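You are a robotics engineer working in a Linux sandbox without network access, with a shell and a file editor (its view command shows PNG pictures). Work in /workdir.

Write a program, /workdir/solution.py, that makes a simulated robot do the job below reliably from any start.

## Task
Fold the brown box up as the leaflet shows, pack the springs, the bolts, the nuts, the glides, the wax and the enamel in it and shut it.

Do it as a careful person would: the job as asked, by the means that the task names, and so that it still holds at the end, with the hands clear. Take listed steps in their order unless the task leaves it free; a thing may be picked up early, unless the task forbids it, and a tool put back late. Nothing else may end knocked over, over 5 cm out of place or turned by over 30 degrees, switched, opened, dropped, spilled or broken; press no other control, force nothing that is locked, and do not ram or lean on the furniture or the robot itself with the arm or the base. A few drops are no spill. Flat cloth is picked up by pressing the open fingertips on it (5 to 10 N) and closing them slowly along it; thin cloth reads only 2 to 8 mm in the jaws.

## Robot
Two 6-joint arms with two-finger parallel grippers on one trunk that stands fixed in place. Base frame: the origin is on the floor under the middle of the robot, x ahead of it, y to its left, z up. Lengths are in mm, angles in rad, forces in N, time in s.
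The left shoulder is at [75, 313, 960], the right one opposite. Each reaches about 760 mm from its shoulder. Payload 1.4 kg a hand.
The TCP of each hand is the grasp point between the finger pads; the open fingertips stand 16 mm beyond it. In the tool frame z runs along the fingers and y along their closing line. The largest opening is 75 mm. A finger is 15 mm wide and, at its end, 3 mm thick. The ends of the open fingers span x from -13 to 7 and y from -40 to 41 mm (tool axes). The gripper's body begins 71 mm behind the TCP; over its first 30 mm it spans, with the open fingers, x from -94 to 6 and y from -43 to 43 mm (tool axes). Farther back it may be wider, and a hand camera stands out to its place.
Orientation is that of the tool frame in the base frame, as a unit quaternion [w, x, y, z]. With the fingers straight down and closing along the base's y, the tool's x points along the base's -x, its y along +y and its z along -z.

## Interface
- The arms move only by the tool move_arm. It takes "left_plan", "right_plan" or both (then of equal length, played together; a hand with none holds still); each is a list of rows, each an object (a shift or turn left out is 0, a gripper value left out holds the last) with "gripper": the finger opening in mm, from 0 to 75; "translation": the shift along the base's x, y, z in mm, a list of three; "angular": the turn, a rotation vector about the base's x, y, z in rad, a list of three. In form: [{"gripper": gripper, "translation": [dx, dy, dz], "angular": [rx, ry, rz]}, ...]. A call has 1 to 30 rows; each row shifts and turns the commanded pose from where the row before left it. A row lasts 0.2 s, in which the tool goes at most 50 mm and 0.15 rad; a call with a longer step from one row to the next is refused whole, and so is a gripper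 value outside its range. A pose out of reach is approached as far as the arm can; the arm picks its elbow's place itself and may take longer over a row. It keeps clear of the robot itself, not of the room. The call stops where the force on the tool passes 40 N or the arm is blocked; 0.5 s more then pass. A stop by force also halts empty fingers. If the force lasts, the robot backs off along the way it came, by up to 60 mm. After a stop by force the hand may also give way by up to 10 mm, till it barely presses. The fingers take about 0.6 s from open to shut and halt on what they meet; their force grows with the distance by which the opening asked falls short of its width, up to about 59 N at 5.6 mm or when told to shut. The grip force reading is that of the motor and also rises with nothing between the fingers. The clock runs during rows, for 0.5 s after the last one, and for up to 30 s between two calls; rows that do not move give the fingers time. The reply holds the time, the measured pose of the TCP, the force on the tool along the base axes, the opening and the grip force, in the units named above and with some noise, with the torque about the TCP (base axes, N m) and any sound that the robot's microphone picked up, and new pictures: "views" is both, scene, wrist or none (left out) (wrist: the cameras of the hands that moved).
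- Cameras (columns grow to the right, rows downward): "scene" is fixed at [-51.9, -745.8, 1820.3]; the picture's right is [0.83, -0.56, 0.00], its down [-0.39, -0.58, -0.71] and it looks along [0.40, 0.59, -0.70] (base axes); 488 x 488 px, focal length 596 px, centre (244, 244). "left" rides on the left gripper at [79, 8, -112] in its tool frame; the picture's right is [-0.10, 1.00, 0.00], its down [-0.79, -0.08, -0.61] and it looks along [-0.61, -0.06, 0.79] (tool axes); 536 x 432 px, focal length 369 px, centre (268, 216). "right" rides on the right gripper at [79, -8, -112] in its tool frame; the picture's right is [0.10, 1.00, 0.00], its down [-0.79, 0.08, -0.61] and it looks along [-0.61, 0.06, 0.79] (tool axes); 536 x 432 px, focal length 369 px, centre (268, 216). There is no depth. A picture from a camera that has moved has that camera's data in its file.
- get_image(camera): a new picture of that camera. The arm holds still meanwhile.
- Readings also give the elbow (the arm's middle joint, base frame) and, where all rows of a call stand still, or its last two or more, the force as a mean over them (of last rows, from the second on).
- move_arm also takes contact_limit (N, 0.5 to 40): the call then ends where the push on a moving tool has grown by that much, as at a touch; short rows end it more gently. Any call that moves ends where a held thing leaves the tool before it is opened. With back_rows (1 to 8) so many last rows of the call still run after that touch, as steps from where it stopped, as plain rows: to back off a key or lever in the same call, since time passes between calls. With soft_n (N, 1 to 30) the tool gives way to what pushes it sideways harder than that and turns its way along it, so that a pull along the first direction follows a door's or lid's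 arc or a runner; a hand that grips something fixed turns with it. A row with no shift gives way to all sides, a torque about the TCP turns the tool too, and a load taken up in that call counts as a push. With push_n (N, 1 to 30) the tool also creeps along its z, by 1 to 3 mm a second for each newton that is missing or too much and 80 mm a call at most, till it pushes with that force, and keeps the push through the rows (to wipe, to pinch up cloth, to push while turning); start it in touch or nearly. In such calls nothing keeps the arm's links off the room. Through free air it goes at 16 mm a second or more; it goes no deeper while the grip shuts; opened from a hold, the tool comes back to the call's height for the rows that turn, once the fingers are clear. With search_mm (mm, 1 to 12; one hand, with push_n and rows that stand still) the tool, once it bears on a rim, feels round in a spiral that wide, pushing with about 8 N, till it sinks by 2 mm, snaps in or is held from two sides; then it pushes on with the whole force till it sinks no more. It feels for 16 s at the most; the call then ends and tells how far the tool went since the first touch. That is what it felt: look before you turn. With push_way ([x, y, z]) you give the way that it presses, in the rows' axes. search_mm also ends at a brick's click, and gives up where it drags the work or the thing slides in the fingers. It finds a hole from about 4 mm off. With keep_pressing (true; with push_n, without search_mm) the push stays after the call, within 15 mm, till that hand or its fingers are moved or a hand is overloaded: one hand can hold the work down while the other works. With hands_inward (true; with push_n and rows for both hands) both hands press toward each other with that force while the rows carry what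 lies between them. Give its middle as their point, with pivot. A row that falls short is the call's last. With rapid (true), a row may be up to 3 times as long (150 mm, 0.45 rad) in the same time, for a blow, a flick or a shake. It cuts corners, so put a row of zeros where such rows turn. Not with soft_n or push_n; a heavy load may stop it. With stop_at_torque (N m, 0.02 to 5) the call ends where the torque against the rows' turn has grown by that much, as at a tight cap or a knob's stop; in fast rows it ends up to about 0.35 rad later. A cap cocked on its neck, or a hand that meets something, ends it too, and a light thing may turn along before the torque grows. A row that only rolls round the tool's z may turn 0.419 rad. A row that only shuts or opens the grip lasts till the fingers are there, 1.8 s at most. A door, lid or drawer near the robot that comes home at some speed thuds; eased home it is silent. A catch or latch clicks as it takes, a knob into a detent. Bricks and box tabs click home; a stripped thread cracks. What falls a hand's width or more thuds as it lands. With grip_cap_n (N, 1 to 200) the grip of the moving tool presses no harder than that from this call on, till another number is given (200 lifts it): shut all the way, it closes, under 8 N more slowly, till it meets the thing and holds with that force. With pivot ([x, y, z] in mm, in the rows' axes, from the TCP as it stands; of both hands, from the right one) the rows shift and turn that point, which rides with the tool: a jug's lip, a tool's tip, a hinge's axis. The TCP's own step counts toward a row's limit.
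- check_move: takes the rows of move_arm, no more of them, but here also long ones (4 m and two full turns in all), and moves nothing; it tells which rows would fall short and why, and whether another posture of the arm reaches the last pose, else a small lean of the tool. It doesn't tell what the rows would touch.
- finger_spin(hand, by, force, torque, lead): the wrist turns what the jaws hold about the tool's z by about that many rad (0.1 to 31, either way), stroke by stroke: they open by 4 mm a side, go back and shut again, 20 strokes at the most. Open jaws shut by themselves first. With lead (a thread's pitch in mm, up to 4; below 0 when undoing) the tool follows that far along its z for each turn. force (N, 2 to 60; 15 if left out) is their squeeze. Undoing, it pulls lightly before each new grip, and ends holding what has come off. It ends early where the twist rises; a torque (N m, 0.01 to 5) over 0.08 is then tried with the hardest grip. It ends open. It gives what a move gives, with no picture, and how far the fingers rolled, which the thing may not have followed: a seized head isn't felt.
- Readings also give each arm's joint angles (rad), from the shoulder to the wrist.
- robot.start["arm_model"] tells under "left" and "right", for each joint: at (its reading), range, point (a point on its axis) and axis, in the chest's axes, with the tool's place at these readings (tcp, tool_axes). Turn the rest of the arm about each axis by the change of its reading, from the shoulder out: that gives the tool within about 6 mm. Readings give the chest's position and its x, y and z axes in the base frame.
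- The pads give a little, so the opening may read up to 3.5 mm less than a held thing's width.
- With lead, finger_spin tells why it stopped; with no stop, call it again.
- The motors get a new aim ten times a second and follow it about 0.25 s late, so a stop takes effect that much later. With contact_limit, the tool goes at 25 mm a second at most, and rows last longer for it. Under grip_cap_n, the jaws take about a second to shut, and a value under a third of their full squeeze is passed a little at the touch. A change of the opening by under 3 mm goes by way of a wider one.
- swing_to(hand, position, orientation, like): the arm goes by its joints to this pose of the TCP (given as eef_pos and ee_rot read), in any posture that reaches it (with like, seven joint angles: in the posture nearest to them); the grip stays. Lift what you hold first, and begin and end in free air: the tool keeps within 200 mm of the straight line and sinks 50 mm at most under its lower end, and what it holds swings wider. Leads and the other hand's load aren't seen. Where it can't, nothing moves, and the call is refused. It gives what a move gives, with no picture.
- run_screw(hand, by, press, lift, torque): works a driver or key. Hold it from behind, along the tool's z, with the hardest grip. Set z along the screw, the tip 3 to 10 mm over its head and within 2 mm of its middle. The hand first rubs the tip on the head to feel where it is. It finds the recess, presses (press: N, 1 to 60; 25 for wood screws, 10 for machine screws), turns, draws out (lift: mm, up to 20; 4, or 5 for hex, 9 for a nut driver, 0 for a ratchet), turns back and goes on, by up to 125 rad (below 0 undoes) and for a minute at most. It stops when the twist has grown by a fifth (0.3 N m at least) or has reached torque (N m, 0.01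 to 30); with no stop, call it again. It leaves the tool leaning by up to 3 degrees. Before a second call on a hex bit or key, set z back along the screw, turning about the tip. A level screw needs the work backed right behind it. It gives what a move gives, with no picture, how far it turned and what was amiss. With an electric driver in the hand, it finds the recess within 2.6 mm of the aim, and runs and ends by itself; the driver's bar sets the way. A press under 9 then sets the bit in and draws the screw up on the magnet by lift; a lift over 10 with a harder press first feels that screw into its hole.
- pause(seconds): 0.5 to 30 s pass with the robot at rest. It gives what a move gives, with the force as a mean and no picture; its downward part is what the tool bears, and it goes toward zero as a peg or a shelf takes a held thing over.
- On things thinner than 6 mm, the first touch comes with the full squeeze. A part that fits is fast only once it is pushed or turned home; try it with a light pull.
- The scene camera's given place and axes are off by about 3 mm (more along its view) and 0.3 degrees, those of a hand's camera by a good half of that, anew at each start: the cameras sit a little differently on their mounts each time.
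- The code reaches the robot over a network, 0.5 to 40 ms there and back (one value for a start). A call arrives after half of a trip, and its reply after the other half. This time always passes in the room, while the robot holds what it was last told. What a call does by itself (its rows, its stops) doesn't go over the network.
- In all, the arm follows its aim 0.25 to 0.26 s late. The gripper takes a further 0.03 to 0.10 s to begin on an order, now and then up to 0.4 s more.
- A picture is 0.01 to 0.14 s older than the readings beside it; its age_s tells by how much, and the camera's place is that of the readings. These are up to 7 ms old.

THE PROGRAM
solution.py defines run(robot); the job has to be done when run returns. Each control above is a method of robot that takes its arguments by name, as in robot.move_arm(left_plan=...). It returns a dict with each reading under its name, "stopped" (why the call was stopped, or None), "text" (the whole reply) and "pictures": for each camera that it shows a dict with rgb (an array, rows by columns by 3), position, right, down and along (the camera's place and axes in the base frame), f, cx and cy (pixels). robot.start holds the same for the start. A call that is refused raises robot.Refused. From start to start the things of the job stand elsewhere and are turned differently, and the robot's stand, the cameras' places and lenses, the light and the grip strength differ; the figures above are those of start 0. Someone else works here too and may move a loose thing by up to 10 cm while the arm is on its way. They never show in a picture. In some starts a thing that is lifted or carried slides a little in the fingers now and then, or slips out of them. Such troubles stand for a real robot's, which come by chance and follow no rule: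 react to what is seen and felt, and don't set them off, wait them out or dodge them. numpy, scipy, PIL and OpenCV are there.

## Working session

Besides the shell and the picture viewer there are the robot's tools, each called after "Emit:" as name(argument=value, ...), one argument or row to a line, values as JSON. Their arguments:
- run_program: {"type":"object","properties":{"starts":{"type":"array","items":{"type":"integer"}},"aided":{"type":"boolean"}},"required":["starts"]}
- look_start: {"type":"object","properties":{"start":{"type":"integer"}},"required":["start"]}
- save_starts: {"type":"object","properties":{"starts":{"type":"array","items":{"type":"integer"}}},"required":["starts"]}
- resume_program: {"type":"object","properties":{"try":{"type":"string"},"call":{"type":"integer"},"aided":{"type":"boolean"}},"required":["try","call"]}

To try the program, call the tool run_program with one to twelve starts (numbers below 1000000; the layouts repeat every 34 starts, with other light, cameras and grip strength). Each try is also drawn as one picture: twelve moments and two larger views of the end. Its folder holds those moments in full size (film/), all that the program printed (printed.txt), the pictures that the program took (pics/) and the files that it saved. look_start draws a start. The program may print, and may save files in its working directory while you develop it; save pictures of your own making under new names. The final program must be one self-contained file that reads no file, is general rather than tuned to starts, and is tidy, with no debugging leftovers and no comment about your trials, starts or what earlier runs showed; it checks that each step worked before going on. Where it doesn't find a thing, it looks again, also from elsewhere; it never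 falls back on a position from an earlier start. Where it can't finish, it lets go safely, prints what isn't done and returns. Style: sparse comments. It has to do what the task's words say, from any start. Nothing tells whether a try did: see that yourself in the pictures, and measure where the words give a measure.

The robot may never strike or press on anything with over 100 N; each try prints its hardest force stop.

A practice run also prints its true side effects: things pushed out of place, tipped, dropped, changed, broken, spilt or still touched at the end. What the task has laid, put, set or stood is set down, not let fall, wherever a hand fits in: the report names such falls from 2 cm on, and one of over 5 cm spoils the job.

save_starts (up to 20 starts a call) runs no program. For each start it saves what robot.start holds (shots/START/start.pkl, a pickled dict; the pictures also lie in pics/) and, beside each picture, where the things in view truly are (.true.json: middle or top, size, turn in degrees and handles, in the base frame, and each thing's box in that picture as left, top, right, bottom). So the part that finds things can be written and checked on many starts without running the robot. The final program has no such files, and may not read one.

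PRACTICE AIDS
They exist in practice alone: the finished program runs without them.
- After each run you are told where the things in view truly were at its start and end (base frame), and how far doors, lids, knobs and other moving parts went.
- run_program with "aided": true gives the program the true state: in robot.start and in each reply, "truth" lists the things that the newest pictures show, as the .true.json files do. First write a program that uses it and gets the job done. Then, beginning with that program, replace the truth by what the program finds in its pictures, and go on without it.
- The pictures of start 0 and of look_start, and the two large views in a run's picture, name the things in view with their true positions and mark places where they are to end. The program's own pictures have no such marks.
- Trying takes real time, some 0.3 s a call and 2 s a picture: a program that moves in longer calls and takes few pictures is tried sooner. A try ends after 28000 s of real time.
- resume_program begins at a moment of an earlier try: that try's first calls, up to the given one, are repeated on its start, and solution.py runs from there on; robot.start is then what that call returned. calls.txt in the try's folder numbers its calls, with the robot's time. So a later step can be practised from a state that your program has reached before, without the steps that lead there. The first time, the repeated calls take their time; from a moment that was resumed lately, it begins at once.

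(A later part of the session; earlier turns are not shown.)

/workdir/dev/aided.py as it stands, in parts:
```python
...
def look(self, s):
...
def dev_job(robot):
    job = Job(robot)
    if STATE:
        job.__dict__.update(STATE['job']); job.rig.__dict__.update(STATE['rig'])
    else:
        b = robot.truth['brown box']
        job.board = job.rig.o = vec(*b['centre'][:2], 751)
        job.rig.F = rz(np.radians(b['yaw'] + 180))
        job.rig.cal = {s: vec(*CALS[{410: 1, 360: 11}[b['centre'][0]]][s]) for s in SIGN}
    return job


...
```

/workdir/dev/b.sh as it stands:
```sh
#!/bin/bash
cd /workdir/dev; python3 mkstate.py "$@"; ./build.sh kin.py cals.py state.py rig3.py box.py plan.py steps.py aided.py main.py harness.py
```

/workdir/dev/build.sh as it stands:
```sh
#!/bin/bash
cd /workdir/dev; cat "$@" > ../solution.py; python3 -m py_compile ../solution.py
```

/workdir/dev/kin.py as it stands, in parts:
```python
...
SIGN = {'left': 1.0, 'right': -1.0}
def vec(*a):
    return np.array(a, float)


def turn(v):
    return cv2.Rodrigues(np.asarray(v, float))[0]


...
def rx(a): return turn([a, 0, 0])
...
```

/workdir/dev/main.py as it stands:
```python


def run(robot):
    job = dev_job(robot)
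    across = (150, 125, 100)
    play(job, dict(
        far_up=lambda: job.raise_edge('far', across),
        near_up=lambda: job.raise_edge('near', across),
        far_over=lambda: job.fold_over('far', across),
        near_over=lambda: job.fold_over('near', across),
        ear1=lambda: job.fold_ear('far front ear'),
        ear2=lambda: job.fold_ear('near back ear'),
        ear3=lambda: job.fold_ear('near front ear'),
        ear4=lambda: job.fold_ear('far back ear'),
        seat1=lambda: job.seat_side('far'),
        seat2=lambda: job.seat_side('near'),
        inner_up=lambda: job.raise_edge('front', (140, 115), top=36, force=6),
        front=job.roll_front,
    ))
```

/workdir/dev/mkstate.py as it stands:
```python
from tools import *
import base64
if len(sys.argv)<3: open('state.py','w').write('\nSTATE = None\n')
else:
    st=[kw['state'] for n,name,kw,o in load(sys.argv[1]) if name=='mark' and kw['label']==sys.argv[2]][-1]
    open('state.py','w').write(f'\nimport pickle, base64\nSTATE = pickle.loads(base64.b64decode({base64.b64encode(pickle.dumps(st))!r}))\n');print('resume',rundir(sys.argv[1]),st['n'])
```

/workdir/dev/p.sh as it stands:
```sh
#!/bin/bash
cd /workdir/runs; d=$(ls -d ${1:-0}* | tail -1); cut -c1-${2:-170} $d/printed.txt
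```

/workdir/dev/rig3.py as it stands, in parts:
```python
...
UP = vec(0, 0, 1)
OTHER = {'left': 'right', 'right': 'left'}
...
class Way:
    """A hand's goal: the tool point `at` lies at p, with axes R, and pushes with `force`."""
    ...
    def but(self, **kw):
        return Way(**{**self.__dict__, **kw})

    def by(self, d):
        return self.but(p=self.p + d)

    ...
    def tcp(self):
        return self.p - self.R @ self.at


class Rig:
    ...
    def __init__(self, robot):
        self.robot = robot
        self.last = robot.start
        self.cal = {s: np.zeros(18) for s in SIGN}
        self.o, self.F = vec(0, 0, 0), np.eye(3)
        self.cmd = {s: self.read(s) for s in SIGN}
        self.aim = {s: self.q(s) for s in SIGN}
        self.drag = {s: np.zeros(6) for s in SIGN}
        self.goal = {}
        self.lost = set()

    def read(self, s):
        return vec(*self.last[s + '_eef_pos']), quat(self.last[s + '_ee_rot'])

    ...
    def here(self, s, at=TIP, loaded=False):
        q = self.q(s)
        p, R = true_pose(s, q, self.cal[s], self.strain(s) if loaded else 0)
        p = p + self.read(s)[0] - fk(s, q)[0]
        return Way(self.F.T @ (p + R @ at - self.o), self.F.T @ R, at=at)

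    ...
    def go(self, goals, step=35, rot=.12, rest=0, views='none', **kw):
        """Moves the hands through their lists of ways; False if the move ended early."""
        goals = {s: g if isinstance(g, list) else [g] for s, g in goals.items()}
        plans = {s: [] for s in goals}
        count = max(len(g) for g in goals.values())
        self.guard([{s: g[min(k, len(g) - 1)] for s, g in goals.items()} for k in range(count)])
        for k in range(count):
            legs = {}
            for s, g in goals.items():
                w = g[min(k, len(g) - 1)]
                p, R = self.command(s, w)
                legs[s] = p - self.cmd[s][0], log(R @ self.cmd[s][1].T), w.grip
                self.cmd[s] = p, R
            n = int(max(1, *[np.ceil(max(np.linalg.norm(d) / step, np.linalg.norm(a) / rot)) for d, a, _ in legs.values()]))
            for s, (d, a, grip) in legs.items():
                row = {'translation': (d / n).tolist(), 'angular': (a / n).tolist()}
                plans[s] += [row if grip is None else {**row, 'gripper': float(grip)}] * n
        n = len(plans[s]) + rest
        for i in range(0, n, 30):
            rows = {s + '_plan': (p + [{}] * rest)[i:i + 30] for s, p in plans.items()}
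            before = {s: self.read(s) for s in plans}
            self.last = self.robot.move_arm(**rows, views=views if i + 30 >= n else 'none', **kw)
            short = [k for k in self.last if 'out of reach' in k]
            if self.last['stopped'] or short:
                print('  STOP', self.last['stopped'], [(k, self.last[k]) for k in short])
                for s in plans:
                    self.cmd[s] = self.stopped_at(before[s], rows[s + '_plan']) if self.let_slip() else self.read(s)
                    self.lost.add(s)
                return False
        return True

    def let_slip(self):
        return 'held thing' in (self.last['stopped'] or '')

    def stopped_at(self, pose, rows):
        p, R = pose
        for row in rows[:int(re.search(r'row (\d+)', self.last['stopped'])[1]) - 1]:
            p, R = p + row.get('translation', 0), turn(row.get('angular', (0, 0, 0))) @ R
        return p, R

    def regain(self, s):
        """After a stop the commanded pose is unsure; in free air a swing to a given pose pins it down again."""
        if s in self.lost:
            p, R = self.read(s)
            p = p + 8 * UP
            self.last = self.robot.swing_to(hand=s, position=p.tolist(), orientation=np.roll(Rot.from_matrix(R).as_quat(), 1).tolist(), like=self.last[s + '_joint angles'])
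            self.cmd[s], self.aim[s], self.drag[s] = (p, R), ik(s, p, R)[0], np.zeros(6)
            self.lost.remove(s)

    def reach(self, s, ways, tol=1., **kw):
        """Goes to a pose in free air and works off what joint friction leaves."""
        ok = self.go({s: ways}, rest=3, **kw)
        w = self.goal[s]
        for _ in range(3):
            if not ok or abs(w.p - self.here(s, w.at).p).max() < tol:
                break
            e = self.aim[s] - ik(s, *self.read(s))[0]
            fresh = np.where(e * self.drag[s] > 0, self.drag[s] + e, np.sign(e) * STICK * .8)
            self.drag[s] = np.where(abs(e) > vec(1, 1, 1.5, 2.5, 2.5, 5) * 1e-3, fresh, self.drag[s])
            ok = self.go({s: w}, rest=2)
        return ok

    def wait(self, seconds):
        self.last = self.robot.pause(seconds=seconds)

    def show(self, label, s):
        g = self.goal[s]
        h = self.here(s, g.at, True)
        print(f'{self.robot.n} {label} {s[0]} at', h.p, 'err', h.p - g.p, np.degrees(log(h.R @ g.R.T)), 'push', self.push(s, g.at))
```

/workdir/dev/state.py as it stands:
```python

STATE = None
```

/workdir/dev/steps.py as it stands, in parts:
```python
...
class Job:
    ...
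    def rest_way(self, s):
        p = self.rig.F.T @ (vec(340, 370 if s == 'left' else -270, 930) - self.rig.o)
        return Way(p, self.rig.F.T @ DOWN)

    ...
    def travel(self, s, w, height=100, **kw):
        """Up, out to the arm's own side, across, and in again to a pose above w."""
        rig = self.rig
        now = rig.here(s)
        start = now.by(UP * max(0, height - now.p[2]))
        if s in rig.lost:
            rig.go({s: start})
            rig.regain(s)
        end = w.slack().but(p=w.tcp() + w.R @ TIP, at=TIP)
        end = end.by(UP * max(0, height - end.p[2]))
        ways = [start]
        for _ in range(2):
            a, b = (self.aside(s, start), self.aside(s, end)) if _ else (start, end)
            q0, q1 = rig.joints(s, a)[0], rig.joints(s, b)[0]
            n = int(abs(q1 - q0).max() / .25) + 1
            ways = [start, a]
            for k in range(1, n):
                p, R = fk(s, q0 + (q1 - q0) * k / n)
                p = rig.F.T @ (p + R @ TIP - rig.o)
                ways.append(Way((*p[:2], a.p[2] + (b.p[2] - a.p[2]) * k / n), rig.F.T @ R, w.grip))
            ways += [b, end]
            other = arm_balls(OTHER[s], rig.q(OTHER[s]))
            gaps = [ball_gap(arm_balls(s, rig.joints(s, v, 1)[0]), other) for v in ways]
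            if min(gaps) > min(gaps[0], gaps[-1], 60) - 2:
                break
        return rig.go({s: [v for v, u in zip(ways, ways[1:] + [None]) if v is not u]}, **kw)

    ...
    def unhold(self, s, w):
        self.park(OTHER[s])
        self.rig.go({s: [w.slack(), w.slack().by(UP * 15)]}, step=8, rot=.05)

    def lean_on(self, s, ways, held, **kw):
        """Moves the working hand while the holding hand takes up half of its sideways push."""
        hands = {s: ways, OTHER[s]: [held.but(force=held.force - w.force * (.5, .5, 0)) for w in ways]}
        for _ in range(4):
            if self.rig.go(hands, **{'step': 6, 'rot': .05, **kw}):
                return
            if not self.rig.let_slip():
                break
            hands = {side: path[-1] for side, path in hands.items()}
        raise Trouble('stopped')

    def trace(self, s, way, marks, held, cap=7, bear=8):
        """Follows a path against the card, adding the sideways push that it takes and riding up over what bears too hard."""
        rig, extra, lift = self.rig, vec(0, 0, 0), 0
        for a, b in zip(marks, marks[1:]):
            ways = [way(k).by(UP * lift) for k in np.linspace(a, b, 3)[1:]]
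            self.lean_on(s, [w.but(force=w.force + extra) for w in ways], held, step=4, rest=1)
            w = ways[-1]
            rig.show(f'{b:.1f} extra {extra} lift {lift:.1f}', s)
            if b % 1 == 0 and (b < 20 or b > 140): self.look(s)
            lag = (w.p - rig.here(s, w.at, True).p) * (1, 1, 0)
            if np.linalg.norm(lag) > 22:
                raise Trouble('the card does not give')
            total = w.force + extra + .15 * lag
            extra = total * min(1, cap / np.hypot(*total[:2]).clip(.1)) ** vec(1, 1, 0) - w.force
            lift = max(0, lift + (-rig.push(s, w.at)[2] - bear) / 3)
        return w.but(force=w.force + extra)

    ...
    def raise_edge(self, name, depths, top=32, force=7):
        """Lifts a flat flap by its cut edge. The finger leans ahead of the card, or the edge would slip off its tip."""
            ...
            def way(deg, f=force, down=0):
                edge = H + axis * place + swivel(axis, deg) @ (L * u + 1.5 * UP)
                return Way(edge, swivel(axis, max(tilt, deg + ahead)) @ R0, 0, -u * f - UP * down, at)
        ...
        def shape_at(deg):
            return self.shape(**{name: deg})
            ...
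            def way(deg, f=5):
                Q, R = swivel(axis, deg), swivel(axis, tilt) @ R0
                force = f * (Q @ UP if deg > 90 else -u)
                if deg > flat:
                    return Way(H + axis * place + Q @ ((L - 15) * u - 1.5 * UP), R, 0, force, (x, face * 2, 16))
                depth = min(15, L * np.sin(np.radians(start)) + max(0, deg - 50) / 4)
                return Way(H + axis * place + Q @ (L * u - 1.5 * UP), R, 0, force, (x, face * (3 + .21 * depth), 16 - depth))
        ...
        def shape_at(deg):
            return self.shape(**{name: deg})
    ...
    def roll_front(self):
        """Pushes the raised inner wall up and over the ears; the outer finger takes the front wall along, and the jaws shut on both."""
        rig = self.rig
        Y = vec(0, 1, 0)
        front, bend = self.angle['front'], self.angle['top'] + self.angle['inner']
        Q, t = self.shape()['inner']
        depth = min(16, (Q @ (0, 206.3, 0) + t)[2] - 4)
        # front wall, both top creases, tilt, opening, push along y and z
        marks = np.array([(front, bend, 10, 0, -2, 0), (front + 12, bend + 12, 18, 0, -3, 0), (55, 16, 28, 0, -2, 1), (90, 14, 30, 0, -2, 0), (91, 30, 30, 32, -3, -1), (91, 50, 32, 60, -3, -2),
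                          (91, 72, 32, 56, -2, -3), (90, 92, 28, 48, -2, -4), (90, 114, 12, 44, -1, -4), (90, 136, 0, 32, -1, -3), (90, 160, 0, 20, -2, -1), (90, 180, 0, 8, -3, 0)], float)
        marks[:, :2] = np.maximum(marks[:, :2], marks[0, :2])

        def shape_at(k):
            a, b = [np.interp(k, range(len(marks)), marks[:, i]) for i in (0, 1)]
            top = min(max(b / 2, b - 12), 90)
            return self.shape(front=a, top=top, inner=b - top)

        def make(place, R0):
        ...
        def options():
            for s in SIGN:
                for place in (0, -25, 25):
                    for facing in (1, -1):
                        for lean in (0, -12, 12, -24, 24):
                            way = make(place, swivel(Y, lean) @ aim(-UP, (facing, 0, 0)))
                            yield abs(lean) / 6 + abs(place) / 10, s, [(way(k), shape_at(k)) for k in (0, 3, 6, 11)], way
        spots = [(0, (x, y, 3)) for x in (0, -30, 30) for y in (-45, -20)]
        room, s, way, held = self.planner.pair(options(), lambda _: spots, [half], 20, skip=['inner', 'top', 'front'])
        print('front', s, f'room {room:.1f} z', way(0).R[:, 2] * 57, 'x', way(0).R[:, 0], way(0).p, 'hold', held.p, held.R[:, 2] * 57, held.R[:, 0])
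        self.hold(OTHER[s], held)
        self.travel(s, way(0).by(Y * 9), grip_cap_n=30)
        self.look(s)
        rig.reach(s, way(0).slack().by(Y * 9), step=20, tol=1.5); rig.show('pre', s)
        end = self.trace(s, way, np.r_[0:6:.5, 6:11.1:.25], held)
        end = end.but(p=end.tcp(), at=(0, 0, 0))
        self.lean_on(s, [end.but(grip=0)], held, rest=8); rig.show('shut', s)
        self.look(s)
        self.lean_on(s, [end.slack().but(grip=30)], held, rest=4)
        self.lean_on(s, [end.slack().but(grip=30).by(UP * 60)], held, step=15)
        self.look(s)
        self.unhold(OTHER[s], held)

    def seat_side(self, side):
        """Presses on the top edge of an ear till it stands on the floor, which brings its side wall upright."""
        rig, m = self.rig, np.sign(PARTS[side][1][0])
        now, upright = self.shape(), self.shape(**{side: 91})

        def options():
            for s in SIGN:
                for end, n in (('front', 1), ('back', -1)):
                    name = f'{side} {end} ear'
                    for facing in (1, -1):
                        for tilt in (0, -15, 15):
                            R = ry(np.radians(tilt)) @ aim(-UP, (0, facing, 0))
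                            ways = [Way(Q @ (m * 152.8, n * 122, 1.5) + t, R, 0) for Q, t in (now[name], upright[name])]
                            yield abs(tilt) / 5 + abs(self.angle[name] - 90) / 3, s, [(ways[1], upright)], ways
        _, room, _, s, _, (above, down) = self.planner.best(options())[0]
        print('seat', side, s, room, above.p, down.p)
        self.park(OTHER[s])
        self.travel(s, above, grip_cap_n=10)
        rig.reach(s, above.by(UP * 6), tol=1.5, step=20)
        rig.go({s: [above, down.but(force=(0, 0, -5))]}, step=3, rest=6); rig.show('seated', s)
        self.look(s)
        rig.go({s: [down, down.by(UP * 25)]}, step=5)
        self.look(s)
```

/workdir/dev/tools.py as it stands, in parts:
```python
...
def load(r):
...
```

Emit:
resume_program(
  try="040_start1",
  call=261,
  aided=true,
)

```text
start 1: the program ran to its end; ended at 719 s after 14 calls; force stops 0; side effects: spares box is still touched; picture: runs/041_start1/film.png
truly, at the start (base frame, mm): brown box middle [410.0, 52.0, 752.0], turned -180.0 degrees; springs middle [481.0, 409.0, 758.0], turned 53.0 degrees; brown box inside top [410.0, 50.0, 754.0], turned -180.0 degrees; bolts middle [496.0, 303.0, 761.0], turned -168.0 degrees; nuts middle [306.0, 376.0, 760.0], turned -105.0 degrees; glides middle [439.0, -501.0, 750.0], turned 39.0 degrees; wax middle [327.0, -497.0, 749.0], turned 58.0 degrees; enamel middle [229.0, -350.0, 756.0], turned 42.0 degrees; brown box right side middle [282.0, 52.0, 752.0], turned to 0.0 degrees (shut 90.0, open 0.0); brown box right front ear middle [282.0, 174.0, 752.0], turned to -0.0 degrees (shut 90.0, open 0.0); brown box right back ear middle [282.0, -71.0, 752.0], turned to 0.0 degrees (shut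 90.0, open 0.0); brown box front wall middle [410.0, 175.0, 752.0], turned to -0.0 degrees (shut 90.0, open 0.0); brown box lid flap middle [410.0, -303.0, 752.0], turned to 0.0 degrees (shut 90.0, open 0.0); brown box wall top middle [410.0, 205.0, 752.0], turned to 0.0 degrees (shut 90.0, open 0.0); brown box inner wall middle [410.0, 234.0, 752.0], turned to 0.0 degrees (shut 90.0, open 0.0); packing board middle [410.0, -30.0, 745.0], turned -90.0 degrees
truly, at the end (base frame, mm): brown box middle [414.0, 57.0, 752.0], turned -179.0 degrees; springs middle [481.0, 410.0, 758.0], turned 53.0 degrees; brown box inside top [414.0, 55.0, 754.0], turned -179.0 degrees; bolts middle [496.0, 303.0, 761.0], turned -168.0 degrees; nuts middle [306.0, 376.0, 760.0], turned -105.0 degrees; glides middle [439.0, -501.0, 750.0], turned 39.0 degrees; wax middle [327.0, -497.0, 749.0], turned 58.0 degrees; packing board middle [410.0, -29.0, 745.0], turned -90.0 degrees; brown box left back ear middle [486.0, -37.0, 778.0], turned to 87.8 degrees (shut 90.0, open 0.0); brown box back wall middle [415.0, -66.0, 753.0], turned to 0.1 degrees (shut 90.0, open 0.0); brown box left side middle [515.0, 58.0, 779.0], turned to 91.3 degrees (shut 90.0, open 0.0); brown box wall top middle [413.0, 150.0, 806.0], turned to 79.5 degrees (shut 90.0, open 0.0); brown box right back ear middle [343.0, -37.0, 778.0], turned to 89.5 degrees (shut 90.0, open 0.0); brown box inner wall middle [413.0, 147.0, 781.0], turned to 99.6 degrees (shut 90.0, open 0.0); brown box front wall middle [413.0, 154.0, 779.0], turned to 89.6 degrees (shut 90.0, open 0.0); brown box right side middle [313.0, 56.0, 779.0], turned to 91.2 degrees (shut 90.0, open 0.0)
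truly, parts that move: brown box right side turns from 90 (shut) to 0 (open) degrees: 0 at the start, 0 to 91.4 on the way, 91.2 at the end; brown box right front ear turns from 90 (shut) to 0 (open) degrees: -0 at the start, -0 to -0 on the way, -0 at the end; brown box right back ear turns from 90 (shut) to 0 (open) degrees: 0 at the start, 0 to 89.6 on the way, 89.5 at the end; brown box front wall turns from 90 (shut) to 0 (open) degrees: -0 at the start, -0 to 90.6 on the way, 89.6 at the end; brown box lid flap turns from 90 (shut) to 0 (open) degrees: 0 at the start, 0 to 0 on the way, 0 at the end; brown box wall top turns from 90 (shut) to 0 (open) degrees: 0 at the start, 0 to 97.6 on the way, 79.5 at the end; brown box inner wall turns from 90 (shut) to 0 (open) degrees: 0 at the start, 0 to 110.6 on the way, 99.6 at the end; brown box left back ear turns from 90 (shut) to 0 (open) degrees: 87.8 at the start, 87.8 to 87.8 on the way, 87.8 at the end
up 0.0 2.5 [0.6, -0.4, -1.5] [412.6, 136.4, 841.0] [414.0, 57.0, 752.0] {'front wall': 89.6, 'wall top': 79.5, 'inner wall': 99.6}
down 0.0 2.6 [-0.6, -0.3, 2.6] [413.8, 136.0, 828.0] [414.0, 57.0, 752.0] {'front wall': 89.6, 'wall top': 79.5, 'inner wall': 99.6}
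down 0.0 3.1 [1.1, -0.7, 1.1] [413.8, 135.6, 825.2] [414.0, 57.0, 752.0] {'front wall': 89.6, 'wall top': 79.5, 'inner wall': 99.6}
down 0.0 2.9 [-0.8, 0.1, 0.7] [414.1, 135.6, 823.3] [414.0, 57.0, 752.0] {'front wall': 89.6, 'wall top': 79.5, 'inner wall': 99.6}
down 0.0 3.0 [0.1, -0.2, 2.3] [414.4, 134.7, 820.0] [414.0, 57.0, 752.0] {'front wall': 89.6, 'wall top': 79.5, 'inner wall': 99.6}
down 0.0 2.2 [-0.6, -0.3, 1.9] [414.5, 134.2, 816.9] [414.0, 57.0, 752.0] {'front wall': 89.6, 'wall top': 79.5, 'inner wall': 99.6}
up 0.0 3.2 [1.3, 0.3, -1.6] [414.3, 134.5, 902.3] [414.0, 57.0, 752.0] {'front wall': 89.6, 'wall top': 79.5, 'inner wall': 99.6}
```

```bash
cd /workdir/dev; python3 - <<'EOF'
import re
s=open('steps.py').read()
s=s.replace("""(90, 114, 12, 44, -1, -4), (90, 136, 0, 32, -1, -3), (90, 160, 0, 20, -2, -1), (90, 180, 0, 8, -3, 0)], float)""","""(90, 114, 12, 44, -1, -4), (90, 134, 0, 36, -1, -3), (90, 150, -11, 28, -1, -1)], float)""")
s=s.replace("[(way(k), shape_at(k)) for k in (0, 3, 6, 11)], way","[(way(k), shape_at(k)) for k in (0, 3, 6, 10)], way")
a=s.index("        end = self.trace(s, way, np.r_[0:6:.5, 6:11.1:.25], held)")
b=s.index("    def seat_side")
s=s[:a]+'''        end = self.trace(s, way, np.r_[0:6:.5, 6:10.1:.25], held)
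        upright = rx(np.radians(-11)) @ end.R

        def astride(lean, grip):
            return Way((end.p[0], 97.8, 55), rx(np.radians(lean)) @ upright, 0, at=(0, np.sign(upright[1, 1]) * grip / 2, -16))
        print(rig.here(s).p, astride(11, 26).tcp())
        self.lean_on(s, [astride(11, 26).but(grip=28)], held, rest=2)
        self.lean_on(s, [astride(11, 24)], held, rest=6, grip_cap_n=25); rig.show('shut', s); self.look(s)
        self.lean_on(s, [astride(11 * k, 9 + 15 * k) for k in np.linspace(1, 0, 9)[1:]], held, rest=2); rig.show('rolled', s); self.look(s)
        self.lean_on(s, [astride(0, 9)], held, rest=8, grip_cap_n=4); self.look(s)
        self.lean_on(s, [astride(0, 9).by(-UP * 8)], held, step=2, rest=2); rig.show('down', s); self.look(s)
        free = astride(0, 9).but(grip=30)
        self.lean_on(s, [free], held, rest=3)
        self.lean_on(s, [free.by(UP * 45)], held, step=15)
        top = Way((end.p[0], 92.9, 56.5), upright, 0)
        rig.reach(s, top.by(UP * 6))
        self.lean_on(s, [top, top.but(force=(0, 0, -15))], held, step=2, rest=5); rig.show('press', s); self.look(s)
        self.lean_on(s, [top, top.by(UP * 20)], held)
        self.look(s)
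        self.unhold(OTHER[s], held)

'''+s[b:]
s=s.replace("            if b % 1 == 0 and (b < 20 or b > 140): self.look(s)\n","")
s=s.replace("            rig.show(f'{b:.1f} extra {extra} lift {lift:.1f}', s)\n","            if b % 1 == 0: rig.show(f'{b:.1f} extra {extra} lift {lift:.1f}', s)\n")
open('steps.py','w').write(s)
m=open('main.py').read()
m=m.replace("""        front=job.roll_front,
""","""        front=job.roll_front,
        wing1_up=lambda: job.raise_edge('far wing', across),
        wing2_up=lambda: job.raise_edge('near wing', across),
        flap_up=lambda: job.raise_edge('flap', (100, 125)),
""")
open('main.py','w').write(m)
EOF
./b.sh 034 inner_up
```

```text
resume /workdir/runs/034_start1 193
```

Emit:
resume_program(
  try="034_start1",
  call=193,
  aided=true,
)

```text
start 1: the program crashed; ended at 664 s after 35 calls; force stops 0; side effects: spares box is still touched; spares box front is still touched; spares box inner is still touched; picture: runs/042_start1/film.png
truly, at the start (base frame, mm): brown box middle [410.0, 52.0, 752.0], turned -180.0 degrees; springs middle [481.0, 409.0, 758.0], turned 53.0 degrees; brown box inside top [410.0, 50.0, 754.0], turned -180.0 degrees; bolts middle [496.0, 303.0, 761.0], turned -168.0 degrees; nuts middle [306.0, 376.0, 760.0], turned -105.0 degrees; glides middle [439.0, -501.0, 750.0], turned 39.0 degrees; wax middle [327.0, -497.0, 749.0], turned 58.0 degrees; enamel middle [229.0, -350.0, 756.0], turned 42.0 degrees; brown box right side middle [282.0, 52.0, 752.0], turned to 0.0 degrees (shut 90.0, open 0.0); brown box right front ear middle [282.0, 174.0, 752.0], turned to -0.0 degrees (shut 90.0, open 0.0); brown box right back ear middle [282.0, -71.0, 752.0],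 turned to 0.0 degrees (shut 90.0, open 0.0); brown box front wall middle [410.0, 175.0, 752.0], turned to -0.0 degrees (shut 90.0, open 0.0); brown box lid flap middle [410.0, -303.0, 752.0], turned to 0.0 degrees (shut 90.0, open 0.0); brown box wall top middle [410.0, 205.0, 752.0], turned to 0.0 degrees (shut 90.0, open 0.0); brown box inner wall middle [410.0, 234.0, 752.0], turned to 0.0 degrees (shut 90.0, open 0.0); packing board middle [410.0, -30.0, 745.0], turned -90.0 degrees
truly, at the end (base frame, mm): brown box middle [414.0, 58.0, 752.0], turned -179.0 degrees; springs middle [481.0, 410.0, 758.0], turned 53.0 degrees; brown box inside top [414.0, 56.0, 754.0], turned -179.0 degrees; bolts middle [496.0, 303.0, 761.0], turned -168.0 degrees; nuts middle [306.0, 376.0, 760.0], turned -105.0 degrees; glides middle [439.0, -501.0, 750.0], turned 39.0 degrees; wax middle [327.0, -497.0, 749.0], turned 58.0 degrees; brown box wall top middle [413.0, 151.0, 805.0], turned to 97.8 degrees (shut 90.0, open 0.0); brown box inner wall middle [413.0, 132.0, 784.0], turned to 44.9 degrees (shut 90.0, open 0.0); brown box front wall middle [413.0, 155.0, 779.0], turned to 89.2 degrees (shut 90.0, open 0.0); packing board middle [410.0, -29.0, 745.0], turned -90.0 degrees; brown box left front ear middle [484.0, 152.0, 778.0], turned to 89.6 degrees (shut 90.0, open 0.0); brown box back wall middle [415.0, -66.0, 753.0], turned to 0.1 degrees (shut 90.0, open 0.0); brown box right back ear middle [343.0, -37.0, 778.0], turned to 89.6 degrees (shut 90.0, open 0.0); brown box left back ear middle [486.0, -36.0, 778.0], turned to 87.9 degrees (shut 90.0, open 0.0); brown box right side middle [313.0, 57.0, 779.0], turned to 91.4 degrees (shut 90.0, open 0.0)
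truly, parts that move: brown box right side turns from 90 (shut) to 0 (open) degrees: 0 at the start, 0 to 91.9 on the way, 91.4 at the end; brown box right front ear turns from 90 (shut) to 0 (open) degrees: -0 at the start, -0 to 90.6 on the way, 89.6 at the end; brown box right back ear turns from 90 (shut) to 0 (open) degrees: 0 at the start, 0 to 89.6 on the way, 89.6 at the end; brown box front wall turns from 90 (shut) to 0 (open) degrees: -0 at the start, -0 to 90.5 on the way, 89.2 at the end; brown box lid flap turns from 90 (shut) to 0 (open) degrees: 0 at the start, 0 to 0 on the way, 0 at the end; brown box wall top turns from 90 (shut) to 0 (open) degrees: 0 at the start, 0 to 97.9 on the way, 97.8 at the end; brown box inner wall turns from 90 (shut) to 0 (open) degrees: 0 at the start, 0 to 44.9 on the way, 44.9 at the end; brown box back wall turns from 90 (shut) to 0 (open) degrees: 0 at the start, 0 to 0.1 on the way, 0.1 at the end
 4.4 0.5] [ 1.8 -0.3 -0.1] push [-0.2 -5.6 -1.3]
204 2.0 extra [-0.7 -1.5  0. ] lift 0.0 l at [ 23.  142.6 101.3] err [-2.  -5.   3.4] [-1.   0.7  0.1] push [-0.3 -2.   0.9]
206 3.0 extra [-0.2  0.   0. ] lift 0.0 l at [25.5 87.7 96.9] err [ 0.5 -2.5  1.8] [-0.   0.2 -0.1] push [ 0.3 -1.4  0.7]
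208 4.0 extra [-0.3  0.7  0. ] lift 0.0 l at [24.9 74.  97.5] err [-0.1 -4.2  5.7] [-1.4  0.3  0. ] push [-0.  -2.5 -3.5]
210 5.0 extra [-0.2  2.1  0. ] lift 0.0 l at [23.7 62.3 88.8] err [-1.3 -4.2  5.1] [-1.8  0.3 -0.1] push [-0.1 -0.8 -4.2]
212 6.0 extra [0.1 3.2 0. ] lift 0.0 l at [24.2 56.1 73. ] err [-0.8 -1.7  2.2] [-0.6  0.2 -0. ] push [ 0.4  1.3 -3.7]
216 7.0 extra [0.3 3.5 0. ] lift 0.0 l at [25.4 55.7 59.1] err [0.4 0.1 1.4] [ 0.   0.3 -0.1] push [ 0.5  0.6 -5.1]
220 8.0 extra [0.2 2.4 0. ] lift 0.0 l at [24.2 59.5 44.8] err [-0.8  2.3  1.2] [ 0.7  0.1 -0.1] push [ 0.2  0.1 -5.5]
224 9.0 extra [0.5 2.  0. ] lift 0.0 l at [25.6 62.  36. ] err [ 0.6 -1.   2.8] [-0.3 -0.  -0. ] push [ 0.5  0.7 -6.2]
  STOP stopped in row 3 (left hand): the held thing left the tool; the commanded pose is now the measured one []
  STOP stopped in row 8 (left hand): the held thing left the tool; the commanded pose is now the measured one []
Traceback (most recent call last):
  File "solution.py", line 950, in run
    _run(_Logged(robot))
    ~~~~^^^^^^^^^^^^^^^^
  File "solution.py", line 872, in run
    play(job, dict(
    ~~~~^^^^^^^^^^^
  File "solution.py", line 863, in play
    steps[name]()
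    ~~~~~~~~~~~^^
  File "solution.py", line 783, in roll_front
    end = self.trace(s, way, np.r_[0:6:.5, 6:10.1:.25], held)
  File "solution.py", line 589, in trace
    self.lean_on(s, [w.but(force=w.force + extra) for w in ways], held, step=4, rest=1)
    ~~~~~~~~~~~~^^^^^^^^^^^^^^^^^^^^^^^^^^^^^^^^^^^^^^^^^^^^^^^^^^^^^^^^^^^^^^^^^^^^^^^
  File "solution.py", line 581, in lean_on
    hands = {side: path[-1] for side, path in hands.items()}
                   ~~~~^^^^
TypeError: 'Way' object is not subscriptable
```

```bash
cd /workdir/dev; sed -i 's/hands = {side: path\[-1\] for side, path in hands.items()}/hands = {side: path[-1:] for side, path in hands.items()}/; s/for _ in range(4):\n            if self.rig.go/XX/' steps.py; python3 - <<'EOF'
s=open('steps.py').read()
s=s.replace("        for _ in range(4):\n            if self.rig.go(hands","        for _ in range(6):\n            if self.rig.go(hands")
open('steps.py','w').write(s)
s=open('rig3.py').read()
s=s.replace("print('  STOP', self.last['stopped'], [(k, self.last[k]) for k in short])","print('  STOP', (self.last['stopped'] or '')[:70], [(k, self.last[k]) for k in short])")
open('rig3.py','w').write(s)
EOF
./b.sh 034 inner_up
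```

```text
resume /workdir/runs/034_start1 193
```

Emit:
resume_program(
  try="034_start1",
  call=193,
  aided=true,
)

```text
start 1: the program crashed; ended at 715 s after 62 calls; force stops 0; side effects: none; picture: runs/043_start1/film.png
truly, at the start (base frame, mm): brown box middle [410.0, 52.0, 752.0], turned -180.0 degrees; springs middle [481.0, 409.0, 758.0], turned 53.0 degrees; brown box inside top [410.0, 50.0, 754.0], turned -180.0 degrees; bolts middle [496.0, 303.0, 761.0], turned -168.0 degrees; nuts middle [306.0, 376.0, 760.0], turned -105.0 degrees; glides middle [439.0, -501.0, 750.0], turned 39.0 degrees; wax middle [327.0, -497.0, 749.0], turned 58.0 degrees; enamel middle [229.0, -350.0, 756.0], turned 42.0 degrees; brown box right side middle [282.0, 52.0, 752.0], turned to 0.0 degrees (shut 90.0, open 0.0); brown box right front ear middle [282.0, 174.0, 752.0], turned to -0.0 degrees (shut 90.0, open 0.0); brown box right back ear middle [282.0, -71.0, 752.0], turned to 0.0 degrees (shut 90.0, open 0.0); brown box front wall middle [410.0, 175.0, 752.0], turned to -0.0 degrees (shut 90.0, open 0.0); brown box lid flap middle [410.0, -303.0, 752.0], turned to 0.0 degrees (shut 90.0, open 0.0); brown box wall top middle [410.0, 205.0, 752.0], turned to 0.0 degrees (shut 90.0, open 0.0); brown box inner wall middle [410.0, 234.0, 752.0], turned to 0.0 degrees (shut 90.0, open 0.0); packing board middle [410.0, -30.0, 745.0], turned -90.0 degrees
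truly, at the end (base frame, mm): brown box middle [416.0, 60.0, 752.0], turned -179.0 degrees; brown box inside top [416.0, 58.0, 754.0], turned -179.0 degrees; bolts middle [496.0, 303.0, 761.0], turned -168.0 degrees; glides middle [439.0, -501.0, 750.0], turned 39.0 degrees; wax middle [327.0, -497.0, 749.0], turned 58.0 degrees; enamel middle [229.0, -350.0, 756.0], turned 42.0 degrees; brown box lid flap middle [422.0, -295.0, 752.0], turned to 0.0 degrees (shut 90.0, open 0.0); brown box right lid wing middle [302.0, -187.0, 752.0], turned to -0.0 degrees (shut 90.0, open 0.0); brown box lid middle [420.0, -182.0, 752.0], turned to -0.0 degrees (shut 90.0, open 0.0); brown box wall top middle [414.0, 153.0, 807.0], turned to 69.9 degrees (shut 90.0, open 0.0); brown box front wall middle [414.0, 156.0, 779.0], turned to 89.7 degrees (shut 90.0, open 0.0); brown box inner wall middle [414.0, 149.0, 782.0], turned to 106.9 degrees (shut 90.0, open 0.0); brown box left lid wing middle [538.0, -183.0, 752.0], turned to -0.0 degrees (shut 90.0, open 0.0); brown box right back ear middle [346.0, -35.0, 778.0], turned to 89.5 degrees (shut 90.0, open 0.0); brown box back wall middle [418.0, -64.0, 752.0], turned to 0.0 degrees (shut 90.0, open 0.0); packing board middle [410.0, -29.0, 745.0], turned -90.0 degrees
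truly, parts that move: brown box right side turns from 90 (shut) to 0 (open) degrees: 0 at the start, 0 to 91.9 on the way, 91.3 at the end; brown box right front ear turns from 90 (shut) to 0 (open) degrees: -0 at the start, -0 to 90.5 on the way, 90.5 at the end; brown box right back ear turns from 90 (shut) to 0 (open) degrees: 0 at the start, 0 to 89.6 on the way, 89.5 at the end; brown box front wall turns from 90 (shut) to 0 (open) degrees: -0 at the start, -0 to 90.5 on the way, 89.7 at the end; brown box lid flap turns from 90 (shut) to 0 (open) degrees: 0 at the start, 0 to 0 on the way, 0 at the end; brown box wall top turns from 90 (shut) to 0 (open) degrees: 0 at the start, 0 to 98.1 on the way, 69.9 at the end; brown box inner wall turns from 90 (shut) to 0 (open) degrees: 0 at the start, 0 to 107.6 on the way, 106.9 at the end; brown box back wall turns from 90 (shut) to 0 (open) degrees: 0 at the start, 0 to 0.1 on the way, 0 at the end
0.5, 'top': 92.3, 'inner': 67.1, 'near front ear': 90.5, 'far front ear': 90.5}
234 rolled l at [19.6 98.9 54.2] err [-5.4  1.1 -0.8] [-2.8  0.5 -0.2] push [-0.1  2.3  0.3]
235 look [415.0, 59.0, 752.0] -179.0 0 {'front': 89.7, 'top': 69.8, 'inner': 107.5, 'far front ear': 89.6}
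237 look [415.0, 59.0, 752.0] -179.0 0 {}
238 down l at [17.6 99.4 48.4] err [-7.4  1.6  1.4] [-2.8  0.8 -0.3] push [-0.1  2.1 -2. ]
239 look [415.0, 59.0, 752.0] -179.0 0 {}
245 press l at [18.5 95.2 54.5] err [-6.5  2.3 -2. ] [-1.6  0.4  0.3] push [ -0.2   1.3 -11. ]
246 look [415.0, 59.0, 752.0] -179.0 0 {}
248 look [415.0, 59.0, 752.0] -179.0 0 {}
== checkpoint front 252
raise far wing right room 14.5 place 30 z [  6.    0.  -56.7] x [0. 1. 0.] hold [ -53.  -285.     3.3] [ 24.1 -11.6 -50.3] [-0.8 -0.5 -0.3]
Traceback (most recent call last):
  File "solution.py", line 950, in run
    _run(_Logged(robot))
    ~~~~^^^^^^^^^^^^^^^^
  File "solution.py", line 872, in run
    play(job, dict(
    ~~~~^^^^^^^^^^^
  File "solution.py", line 863, in play
    steps[name]()
    ~~~~~~~~~~~^^
  File "solution.py", line 885, in <lambda>
    wing1_up=lambda: job.raise_edge('far wing', across),
                     ~~~~~~~~~~~~~~^^^^^^^^^^^^^^^^^^^^
  File "solution.py", line 646, in raise_edge
    self.hold(OTHER[s], held)
    ~~~~~~~~~^^^^^^^^^^^^^^^^
  File "solution.py", line 565, in hold
    self.travel(s, w, grip_cap_n=10)
    ~~~~~~~~~~~^^^^^^^^^^^^^^^^^^^^^
  File "solution.py", line 557, in travel
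    return rig.go({s: [v for v, u in zip(ways, ways[1:] + [None]) if v is not u]}, **kw)
           ~~~~~~^^^^^^^^^^^^^^^^^^^^^^^^^^^^^^^^^^^^^^^^^^^^^^^^^^^^^^^^^^^^^^^^^^^^^^^
  File "solution.py", line 225, in go
    self.guard([{s: g[min(k, len(g) - 1)] for s, g in goals.items()} for k in range(count)])
    ~~~~~~~~~~^^^^^^^^^^^^^^^^^^^^^^^^^^^^^^^^^^^^^^^^^^^^^^^^^^^^^^^^^^^^^^^^^^^^^^^^^^^^^^
  File "solution.py", line 217, in guard
    raise Trouble('the arms would meet')
<run_path>.Trouble: the arms would meet
```

```bash
cd /workdir/dev; ./p.sh 043 200 | sed -n '14,26p'
```

```text
  STOP stopped in row 15 (left hand): the held thing left the tool; the comma []
  STOP stopped in row 3 (left hand): the held thing left the tool; the comman []
230 10.0 extra [0.5 2.6 0. ] lift 0.0 l at [18.3 74.9 26.9] err [-6.7  5.   0.1] [-1.1  1.  -0. ] push [0.6 2.4 0. ]
[23.3 89.2 29.8] [25.  88.1 36.8]
232 shut l at [18.4 97.5 54.7] err [-6.6 -0.3 -0.3] [-3.3  1.2  0.5] push [0.7 2.6 2.8]
233 look [414.0, 59.0, 752.0] -179.0 0 {'front': 90.5, 'top': 92.3, 'inner': 67.1, 'near front ear': 90.5, 'far front ear': 90.5}
234 rolled l at [19.6 98.9 54.2] err [-5.4  1.1 -0.8] [-2.8  0.5 -0.2] push [-0.1  2.3  0.3]
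235 look [415.0, 59.0, 752.0] -179.0 0 {'front': 89.7, 'top': 69.8, 'inner': 107.5, 'far front ear': 89.6}
237 look [415.0, 59.0, 752.0] -179.0 0 {}
238 down l at [17.6 99.4 48.4] err [-7.4  1.6  1.4] [-2.8  0.8 -0.3] push [-0.1  2.1 -2. ]
239 look [415.0, 59.0, 752.0] -179.0 0 {}
245 press l at [18.5 95.2 54.5] err [-6.5  2.3 -2. ] [-1.6  0.4  0.3] push [ -0.2   1.3 -11. ]
246 look [415.0, 59.0, 752.0] -179.0 0 {}
```

```bash
cd /workdir/dev; cat > raw.py <<'EOF'


def run(robot):
    o = robot.check_move(left_plan=[{'translation': [0, 0, 10]}])
    print({k: v for k, v in o.items() if k != 'pictures'})
    o = robot.check_move(left_plan=[{'translation': [600, 0, 0]}])
    print({k: v for k, v in o.items() if k != 'pictures'})
    o = robot.pause(seconds=1)
    print(o['text'][:1500])
    p = np.array(o['left_eef_pos']); q = o['left_ee_rot']
    for d in ([0, 0, 0], [0, -8, 0], [0, 0, 0]):
        try:
            o = robot.swing_to(hand='left', position=(p + d).tolist(), orientation=q, like=o['left_joint angles'])
            print(o['time'], o['stopped'], np.array(o['left_eef_pos']) - p, o['left_contact_force'], o['right_contact_force'], o['text'][:200])
        except robot.Refused as e:
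            print('refused', e)
EOF
python3 mkstate.py; ./build.sh kin.py state.py raw.py harness.py
```

```text
(no output)
```

Emit:
resume_program(
  try="036_start1",
  call=239,
  aided=true,
)

```text
start 1: the program ran to its end; ended at 676 s after 6 calls; force stops 0; side effects: spares box is still touched; spares box front is still touched; spares box inner is still touched; picture: runs/044_start1/film.png
truly, at the start (base frame, mm): brown box middle [410.0, 52.0, 752.0], turned -180.0 degrees; springs middle [481.0, 409.0, 758.0], turned 53.0 degrees; brown box inside top [410.0, 50.0, 754.0], turned -180.0 degrees; bolts middle [496.0, 303.0, 761.0], turned -168.0 degrees; nuts middle [306.0, 376.0, 760.0], turned -105.0 degrees; glides middle [439.0, -501.0, 750.0], turned 39.0 degrees; wax middle [327.0, -497.0, 749.0], turned 58.0 degrees; enamel middle [229.0, -350.0, 756.0], turned 42.0 degrees; brown box right side middle [282.0, 52.0, 752.0], turned to 0.0 degrees (shut 90.0, open 0.0); brown box right front ear middle [282.0, 174.0, 752.0], turned to -0.0 degrees (shut 90.0, open 0.0); brown box right back ear middle [282.0, -71.0, 752.0], turned to 0.0 degrees (shut 90.0, open 0.0); brown box front wall middle [410.0, 175.0, 752.0], turned to -0.0 degrees (shut 90.0, open 0.0); brown box lid flap middle [410.0, -303.0, 752.0], turned to 0.0 degrees (shut 90.0, open 0.0); brown box wall top middle [410.0, 205.0, 752.0], turned to 0.0 degrees (shut 90.0, open 0.0); brown box inner wall middle [410.0, 234.0, 752.0], turned to 0.0 degrees (shut 90.0, open 0.0); packing board middle [410.0, -30.0, 745.0], turned -90.0 degrees
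truly, at the end (base frame, mm): brown box middle [414.0, 57.0, 752.0], turned -179.0 degrees; springs middle [481.0, 410.0, 758.0], turned 53.0 degrees; brown box inside top [414.0, 56.0, 754.0], turned -179.0 degrees; bolts middle [496.0, 303.0, 761.0], turned -168.0 degrees; nuts middle [306.0, 376.0, 760.0], turned -105.0 degrees; glides middle [439.0, -501.0, 750.0], turned 39.0 degrees; wax middle [327.0, -497.0, 749.0], turned 58.0 degrees; brown box wall top middle [413.0, 151.0, 805.0], turned to 97.4 degrees (shut 90.0, open 0.0); brown box inner wall middle [413.0, 138.0, 780.0], turned to 61.3 degrees (shut 90.0, open 0.0); brown box front wall middle [412.0, 154.0, 779.0], turned to 89.6 degrees (shut 90.0, open 0.0); packing board middle [410.0, -29.0, 745.0], turned -90.0 degrees; brown box left back ear middle [486.0, -36.0, 778.0], turned to 87.8 degrees (shut 90.0, open 0.0); brown box back wall middle [415.0, -66.0, 752.0], turned to 0.1 degrees (shut 90.0, open 0.0); brown box left side middle [514.0, 58.0, 779.0], turned to 91.4 degrees (shut 90.0, open 0.0); brown box right back ear middle [343.0, -37.0, 778.0], turned to 89.6 degrees (shut 90.0, open 0.0); brown box right side middle [313.0, 56.0, 779.0], turned to 91.4 degrees (shut 90.0, open 0.0)
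truly, parts that move: brown box right side turns from 90 (shut) to 0 (open) degrees: 0 at the start, 0 to 91.4 on the way, 91.4 at the end; brown box right front ear turns from 90 (shut) to 0 (open) degrees: -0 at the start, -0 to -0 on the way, -0 at the end; brown box right back ear turns from 90 (shut) to 0 (open) degrees: 0 at the start, 0 to 89.6 on the way, 89.6 at the end; brown box front wall turns from 90 (shut) to 0 (open) degrees: -0 at the start, -0 to 89.6 on the way, 89.6 at the end; brown box lid flap turns from 90 (shut) to 0 (open) degrees: 0 at the start, 0 to 0 on the way, 0 at the end; brown box wall top turns from 90 (shut) to 0 (open) degrees: 0 at the start, 0 to 97.6 on the way, 97.4 at the end; brown box inner wall turns from 90 (shut) to 0 (open) degrees: 0 at the start, 0 to 61.3 on the way, 61.3 at the end; brown box left back ear turns from 90 (shut) to 0 (open) degrees: 87.8 at the start, 87.8 to 87.8 on the way, 87.8 at the end
], 'handles': [[464.0, -37.0, 767.0]], 'moves': 'turns', 'axis': [0.02, 0.0, -1.0], 'pivot': [515.0, -35.0, 780.0], 'now': 87.8, 'shut_open': [90.0, 0.0]}, {'name': 'brown box back wall', 'centre': [415.0, -66.0, 752.0], 'moves': 'turns', 'axis': [-1.0, -0.01, 0.0], 'pivot': [415.0, -39.0, 752.0], 'now': 0.1, 'shut_open': [90.0, 0.0]}, {'name': 'brown box left side', 'centre': [514.0, 58.0, 779.0], 'moves': 'turns', 'axis': [0.01, -1.0, 0.0], 'pivot': [515.0, 58.0, 752.0], 'now': 91.4, 'shut_open': [90.0, 0.0]}, {'name': 'brown box right back ear', 'centre': [343.0, -37.0, 778.0], 'handles': [[366.0, -37.0, 773.0]], 'moves': 'turns', 'axis': [0.02, 0.0, 1.0], 'pivot': [314.0, -37.0, 780.0], 'now': 89.6, 'shut_open': [90.0, 0.0]}, {'name': 'brown box right side', 'centre': [313.0, 56.0, 779.0], 'moves': 'turns', 'axis':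 [-0.01, 1.0, 0.0], 'pivot': [312.0, 56.0, 752.0], 'now': 91.4, 'shut_open': [90.0, 0.0]}]}
time: 673.8
left_eef_pos: [413.3, 136.1, 795.8]
left_ee_rot: [0.129, 0.004, 0.992, -0.003]
left_contact_force: [-4.4, 2.8, 8.7]
left_mean force: [-3.76, 2.34, 8.83]
left_moment: [-0.08, 0.05, 0.06]
left_grip_width: 20.1
left_finger_force: 4.7
left_joint angles: [0.433, 0.574, 0.0, 1.836, 0.494, 1.672, 0.414]
left_elbow: [206.1, 231.8, 1181.9]
right_eef_pos: [440.9, 6.4, 763.6]
right_ee_rot: [0.078, 0.041, 0.993, 0.079]
right_contact_force: [0.4, -0.5, 26.1]
right_mean force: [0.63, -0.48, 26.22]
right_moment: [0.04, 0.03, -0.04]
right_grip_width: 0.2
right_finger_force: 0.1
right_joint angles: [0.609, 0.974, 0.0, 1.264, 0.684, 1.539, 0.695]
right_elbow: [255.9, -163.4, 1108.7]
chest position: [-0.6, 0.1, 960.1]
chest axes: [[1.0, 0.0, 0.0005], [0.0, 1.0, 0.0], [-0.0005, 0.0, 1.0]]
674.6 None [0.2 0.2 0.9] [-1.9, 1.4, 4.0] [0.1, -0.7, 26.4] time: 674.6
left_eef_pos: [413.5, 136.3, 796.7]
left_ee_rot: [0.13, 0.003, 0.992, -0.003]
left_contact_force: [-1.9, 1.4, 4.0]
left_moment: [-0.08, -0.07, 0.05]
left_grip_width: 20.1
left_finger_force
675.4 None [ 0.  -1.9  0.8] [-3.1, 5.4, 1.8] [-0.7, 0.1, 26.4] time: 675.4
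left_eef_pos: [413.3, 134.2, 796.6]
left_ee_rot: [0.129, 0.007, 0.992, 0.007]
left_contact_force: [-3.1, 5.4, 1.8]
left_moment: [-0.29, 0.06, 0.04]
left_grip_width: 20.7
left_finger_force:
676.1 None [0.4 0.9 1.2] [2.9, -1.5, 4.2] [0.1, -1.4, 26.6] time: 676.1
left_eef_pos: [413.7, 137.0, 797.0]
left_ee_rot: [0.13, 0.002, 0.992, 0.0]
left_contact_force: [2.9, -1.5, 4.2]
left_moment: [-0.05, 0.03, 0.05]
left_grip_width: 20.4
left_finger_force: 5.
```

```bash
cd /workdir/dev; python3 - <<'EOF'
from tools import *
L=load('044')
for n,name,kw,o in L[1:3]:
    print(name,{k:(v if k!='text' else v[:600]) for k,v in o.items() if k not in('truth','pictures')})
EOF
```

```text
check_move {'stopped': None, 'text': 'every row is in reach', 'every row is in reach': ''}
check_move {'stopped': None, 'text': "left hand would fall short: row 1 (row 1: the arm can't take that pose from this posture; short by 430.0 mm and 0.0 rad; no clear posture reaches the last pose from here)", 'left hand would fall short': "row 1 (row 1: the arm can't take that pose from this posture; short by 430.0 mm and 0.0 rad; no clear posture reaches the last pose from here)"}
```

```bash
cd /workdir/dev; python3 - <<'EOF'
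s=open('rig3.py').read()
a=s.index("        n = len(plans[s]) + rest")
b=s.index("    def reach(")
s=s[:a]+'''        n = len(plans[s]) + rest
        for i in range(0, n, 30):
            rows = {s + '_plan': (p + [{}] * rest)[i:i + 30] for s, p in plans.items()}
            self.note(self.robot.move_arm(**rows, views=views if i + 30 >= n else 'none', **kw))
            short = [k for k in self.last if 'out of reach' in k]
            if self.last['stopped'] or short:
                print('  STOP', (self.last['stopped'] or '')[:70], [(k, self.last[k]) for k in short])
                self.slipped = 'held thing' in (self.last['stopped'] or '')
                done = i + int(re.search(r'row (\\d+)', self.last['stopped'])[1]) if self.slipped else 0
                for s in SIGN:
                    self.pin(s, passed[s][min(done, len(passed[s]) - 1)] if self.slipped and s in goals else self.read(s))
                return False
        return True

    def note(self, reply):
        self.last = reply
        self.sounds += re.findall('[a-z]+', str(reply.get('heard', '')))

    def pin(self, s, pose):
        """A stop leaves the commanded pose unknown; a swing to a stated pose close by settles it."""
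        for p, R in (pose, self.read(s), (self.read(s)[0] + 3 * UP, self.read(s)[1])):
            try:
                self.note(self.robot.swing_to(hand=s, position=p.tolist(), orientation=np.roll(Rot.from_matrix(R).as_quat(), 1).tolist(), like=self.last[s + '_joint angles']))
            except self.robot.Refused as e:
                print('  refused', s, e)
                continue
            if not self.last['stopped']:
                self.cmd[s] = p, R
                return
        self.cmd[s] = self.read(s)

'''+s[b:]
s=s.replace("        self.lost = set()\n","        self.sounds, self.slipped = [], False\n")
s=s.replace("        plans = {s: [] for s in goals}\n","        plans, passed = {s: [] for s in goals}, {s: [self.cmd[s]] for s in goals}\n")
s=s.replace("""                plans[s] += [row if grip is None else {**row, 'gripper': float(grip)}] * n
""","""                plans[s] += [row if grip is None else {**row, 'gripper': float(grip)}] * n
                p, R = passed[s][-1]
                passed[s] += [(p + d * (j + 1) / n, turn(a * (j + 1) / n) @ R) for j in range(n)]
""")
s=s.replace("self.last = self.robot.pause(seconds=seconds)","self.note(self.robot.pause(seconds=seconds))")
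open('rig3.py','w').write(s)

s=open('steps.py').read()
s=s.replace("""        if s in rig.lost:
            rig.go({s: start})
            rig.regain(s)
""","")
s=s.replace("if not self.rig.let_slip():","if not self.rig.slipped:")
s=s.replace("vec(340, 370 if s == 'left' else -270, 930)","vec(300, 500 * SIGN[s], 930)")
a=s.index("        print(rig.here(s).p, astride(11, 26).tcp())")
b=s.index("        top = Way((end.p[0], 92.9, 56.5), upright, 0)")
s=s[:a]+'''        rig.sounds.clear()
        for _ in range(3):
            self.lean_on(s, [astride(13, 28).but(grip=30)], held, rest=2)
            self.lean_on(s, [astride(13, 24)], held, rest=6, grip_cap_n=25); rig.show('shut', s); self.look(s)
            self.lean_on(s, [astride(1 + 12 * k, 9 + 15 * k) for k in np.linspace(1, 0, 9)[1:]], held, rest=2); rig.show(f'rolled {rig.last[s + "_grip_width"]}', s); self.look(s)
            self.lean_on(s, [astride(1, 9)], held, rest=8, grip_cap_n=4); self.look(s)
            self.lean_on(s, [astride(1, 9).by(-UP * 8)], held, step=2, rest=2); rig.show('down', s); self.look(s)
            if rig.sounds.count('click') >= 2:
                break
        free = astride(0, 9).but(grip=30)
        self.lean_on(s, [free], held, rest=3)
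        self.lean_on(s, [free.by(UP * 45)], held, step=15)
'''+s[b:]
s=s.replace("(90, 150, -11, 28, -1, -1)","(90, 148, -11, 32, -1, -1)")
open('steps.py','w').write(s)
s=open('aided.py').read()
s=s.replace("job.rig.__dict__.update(STATE['rig'])","job.rig.__dict__.update(STATE['rig']); job.rig.__dict__.pop('lost', 0)")
open('aided.py','w').write(s)
EOF
./b.sh 034 inner_up
```

```text
resume /workdir/runs/034_start1 193
```

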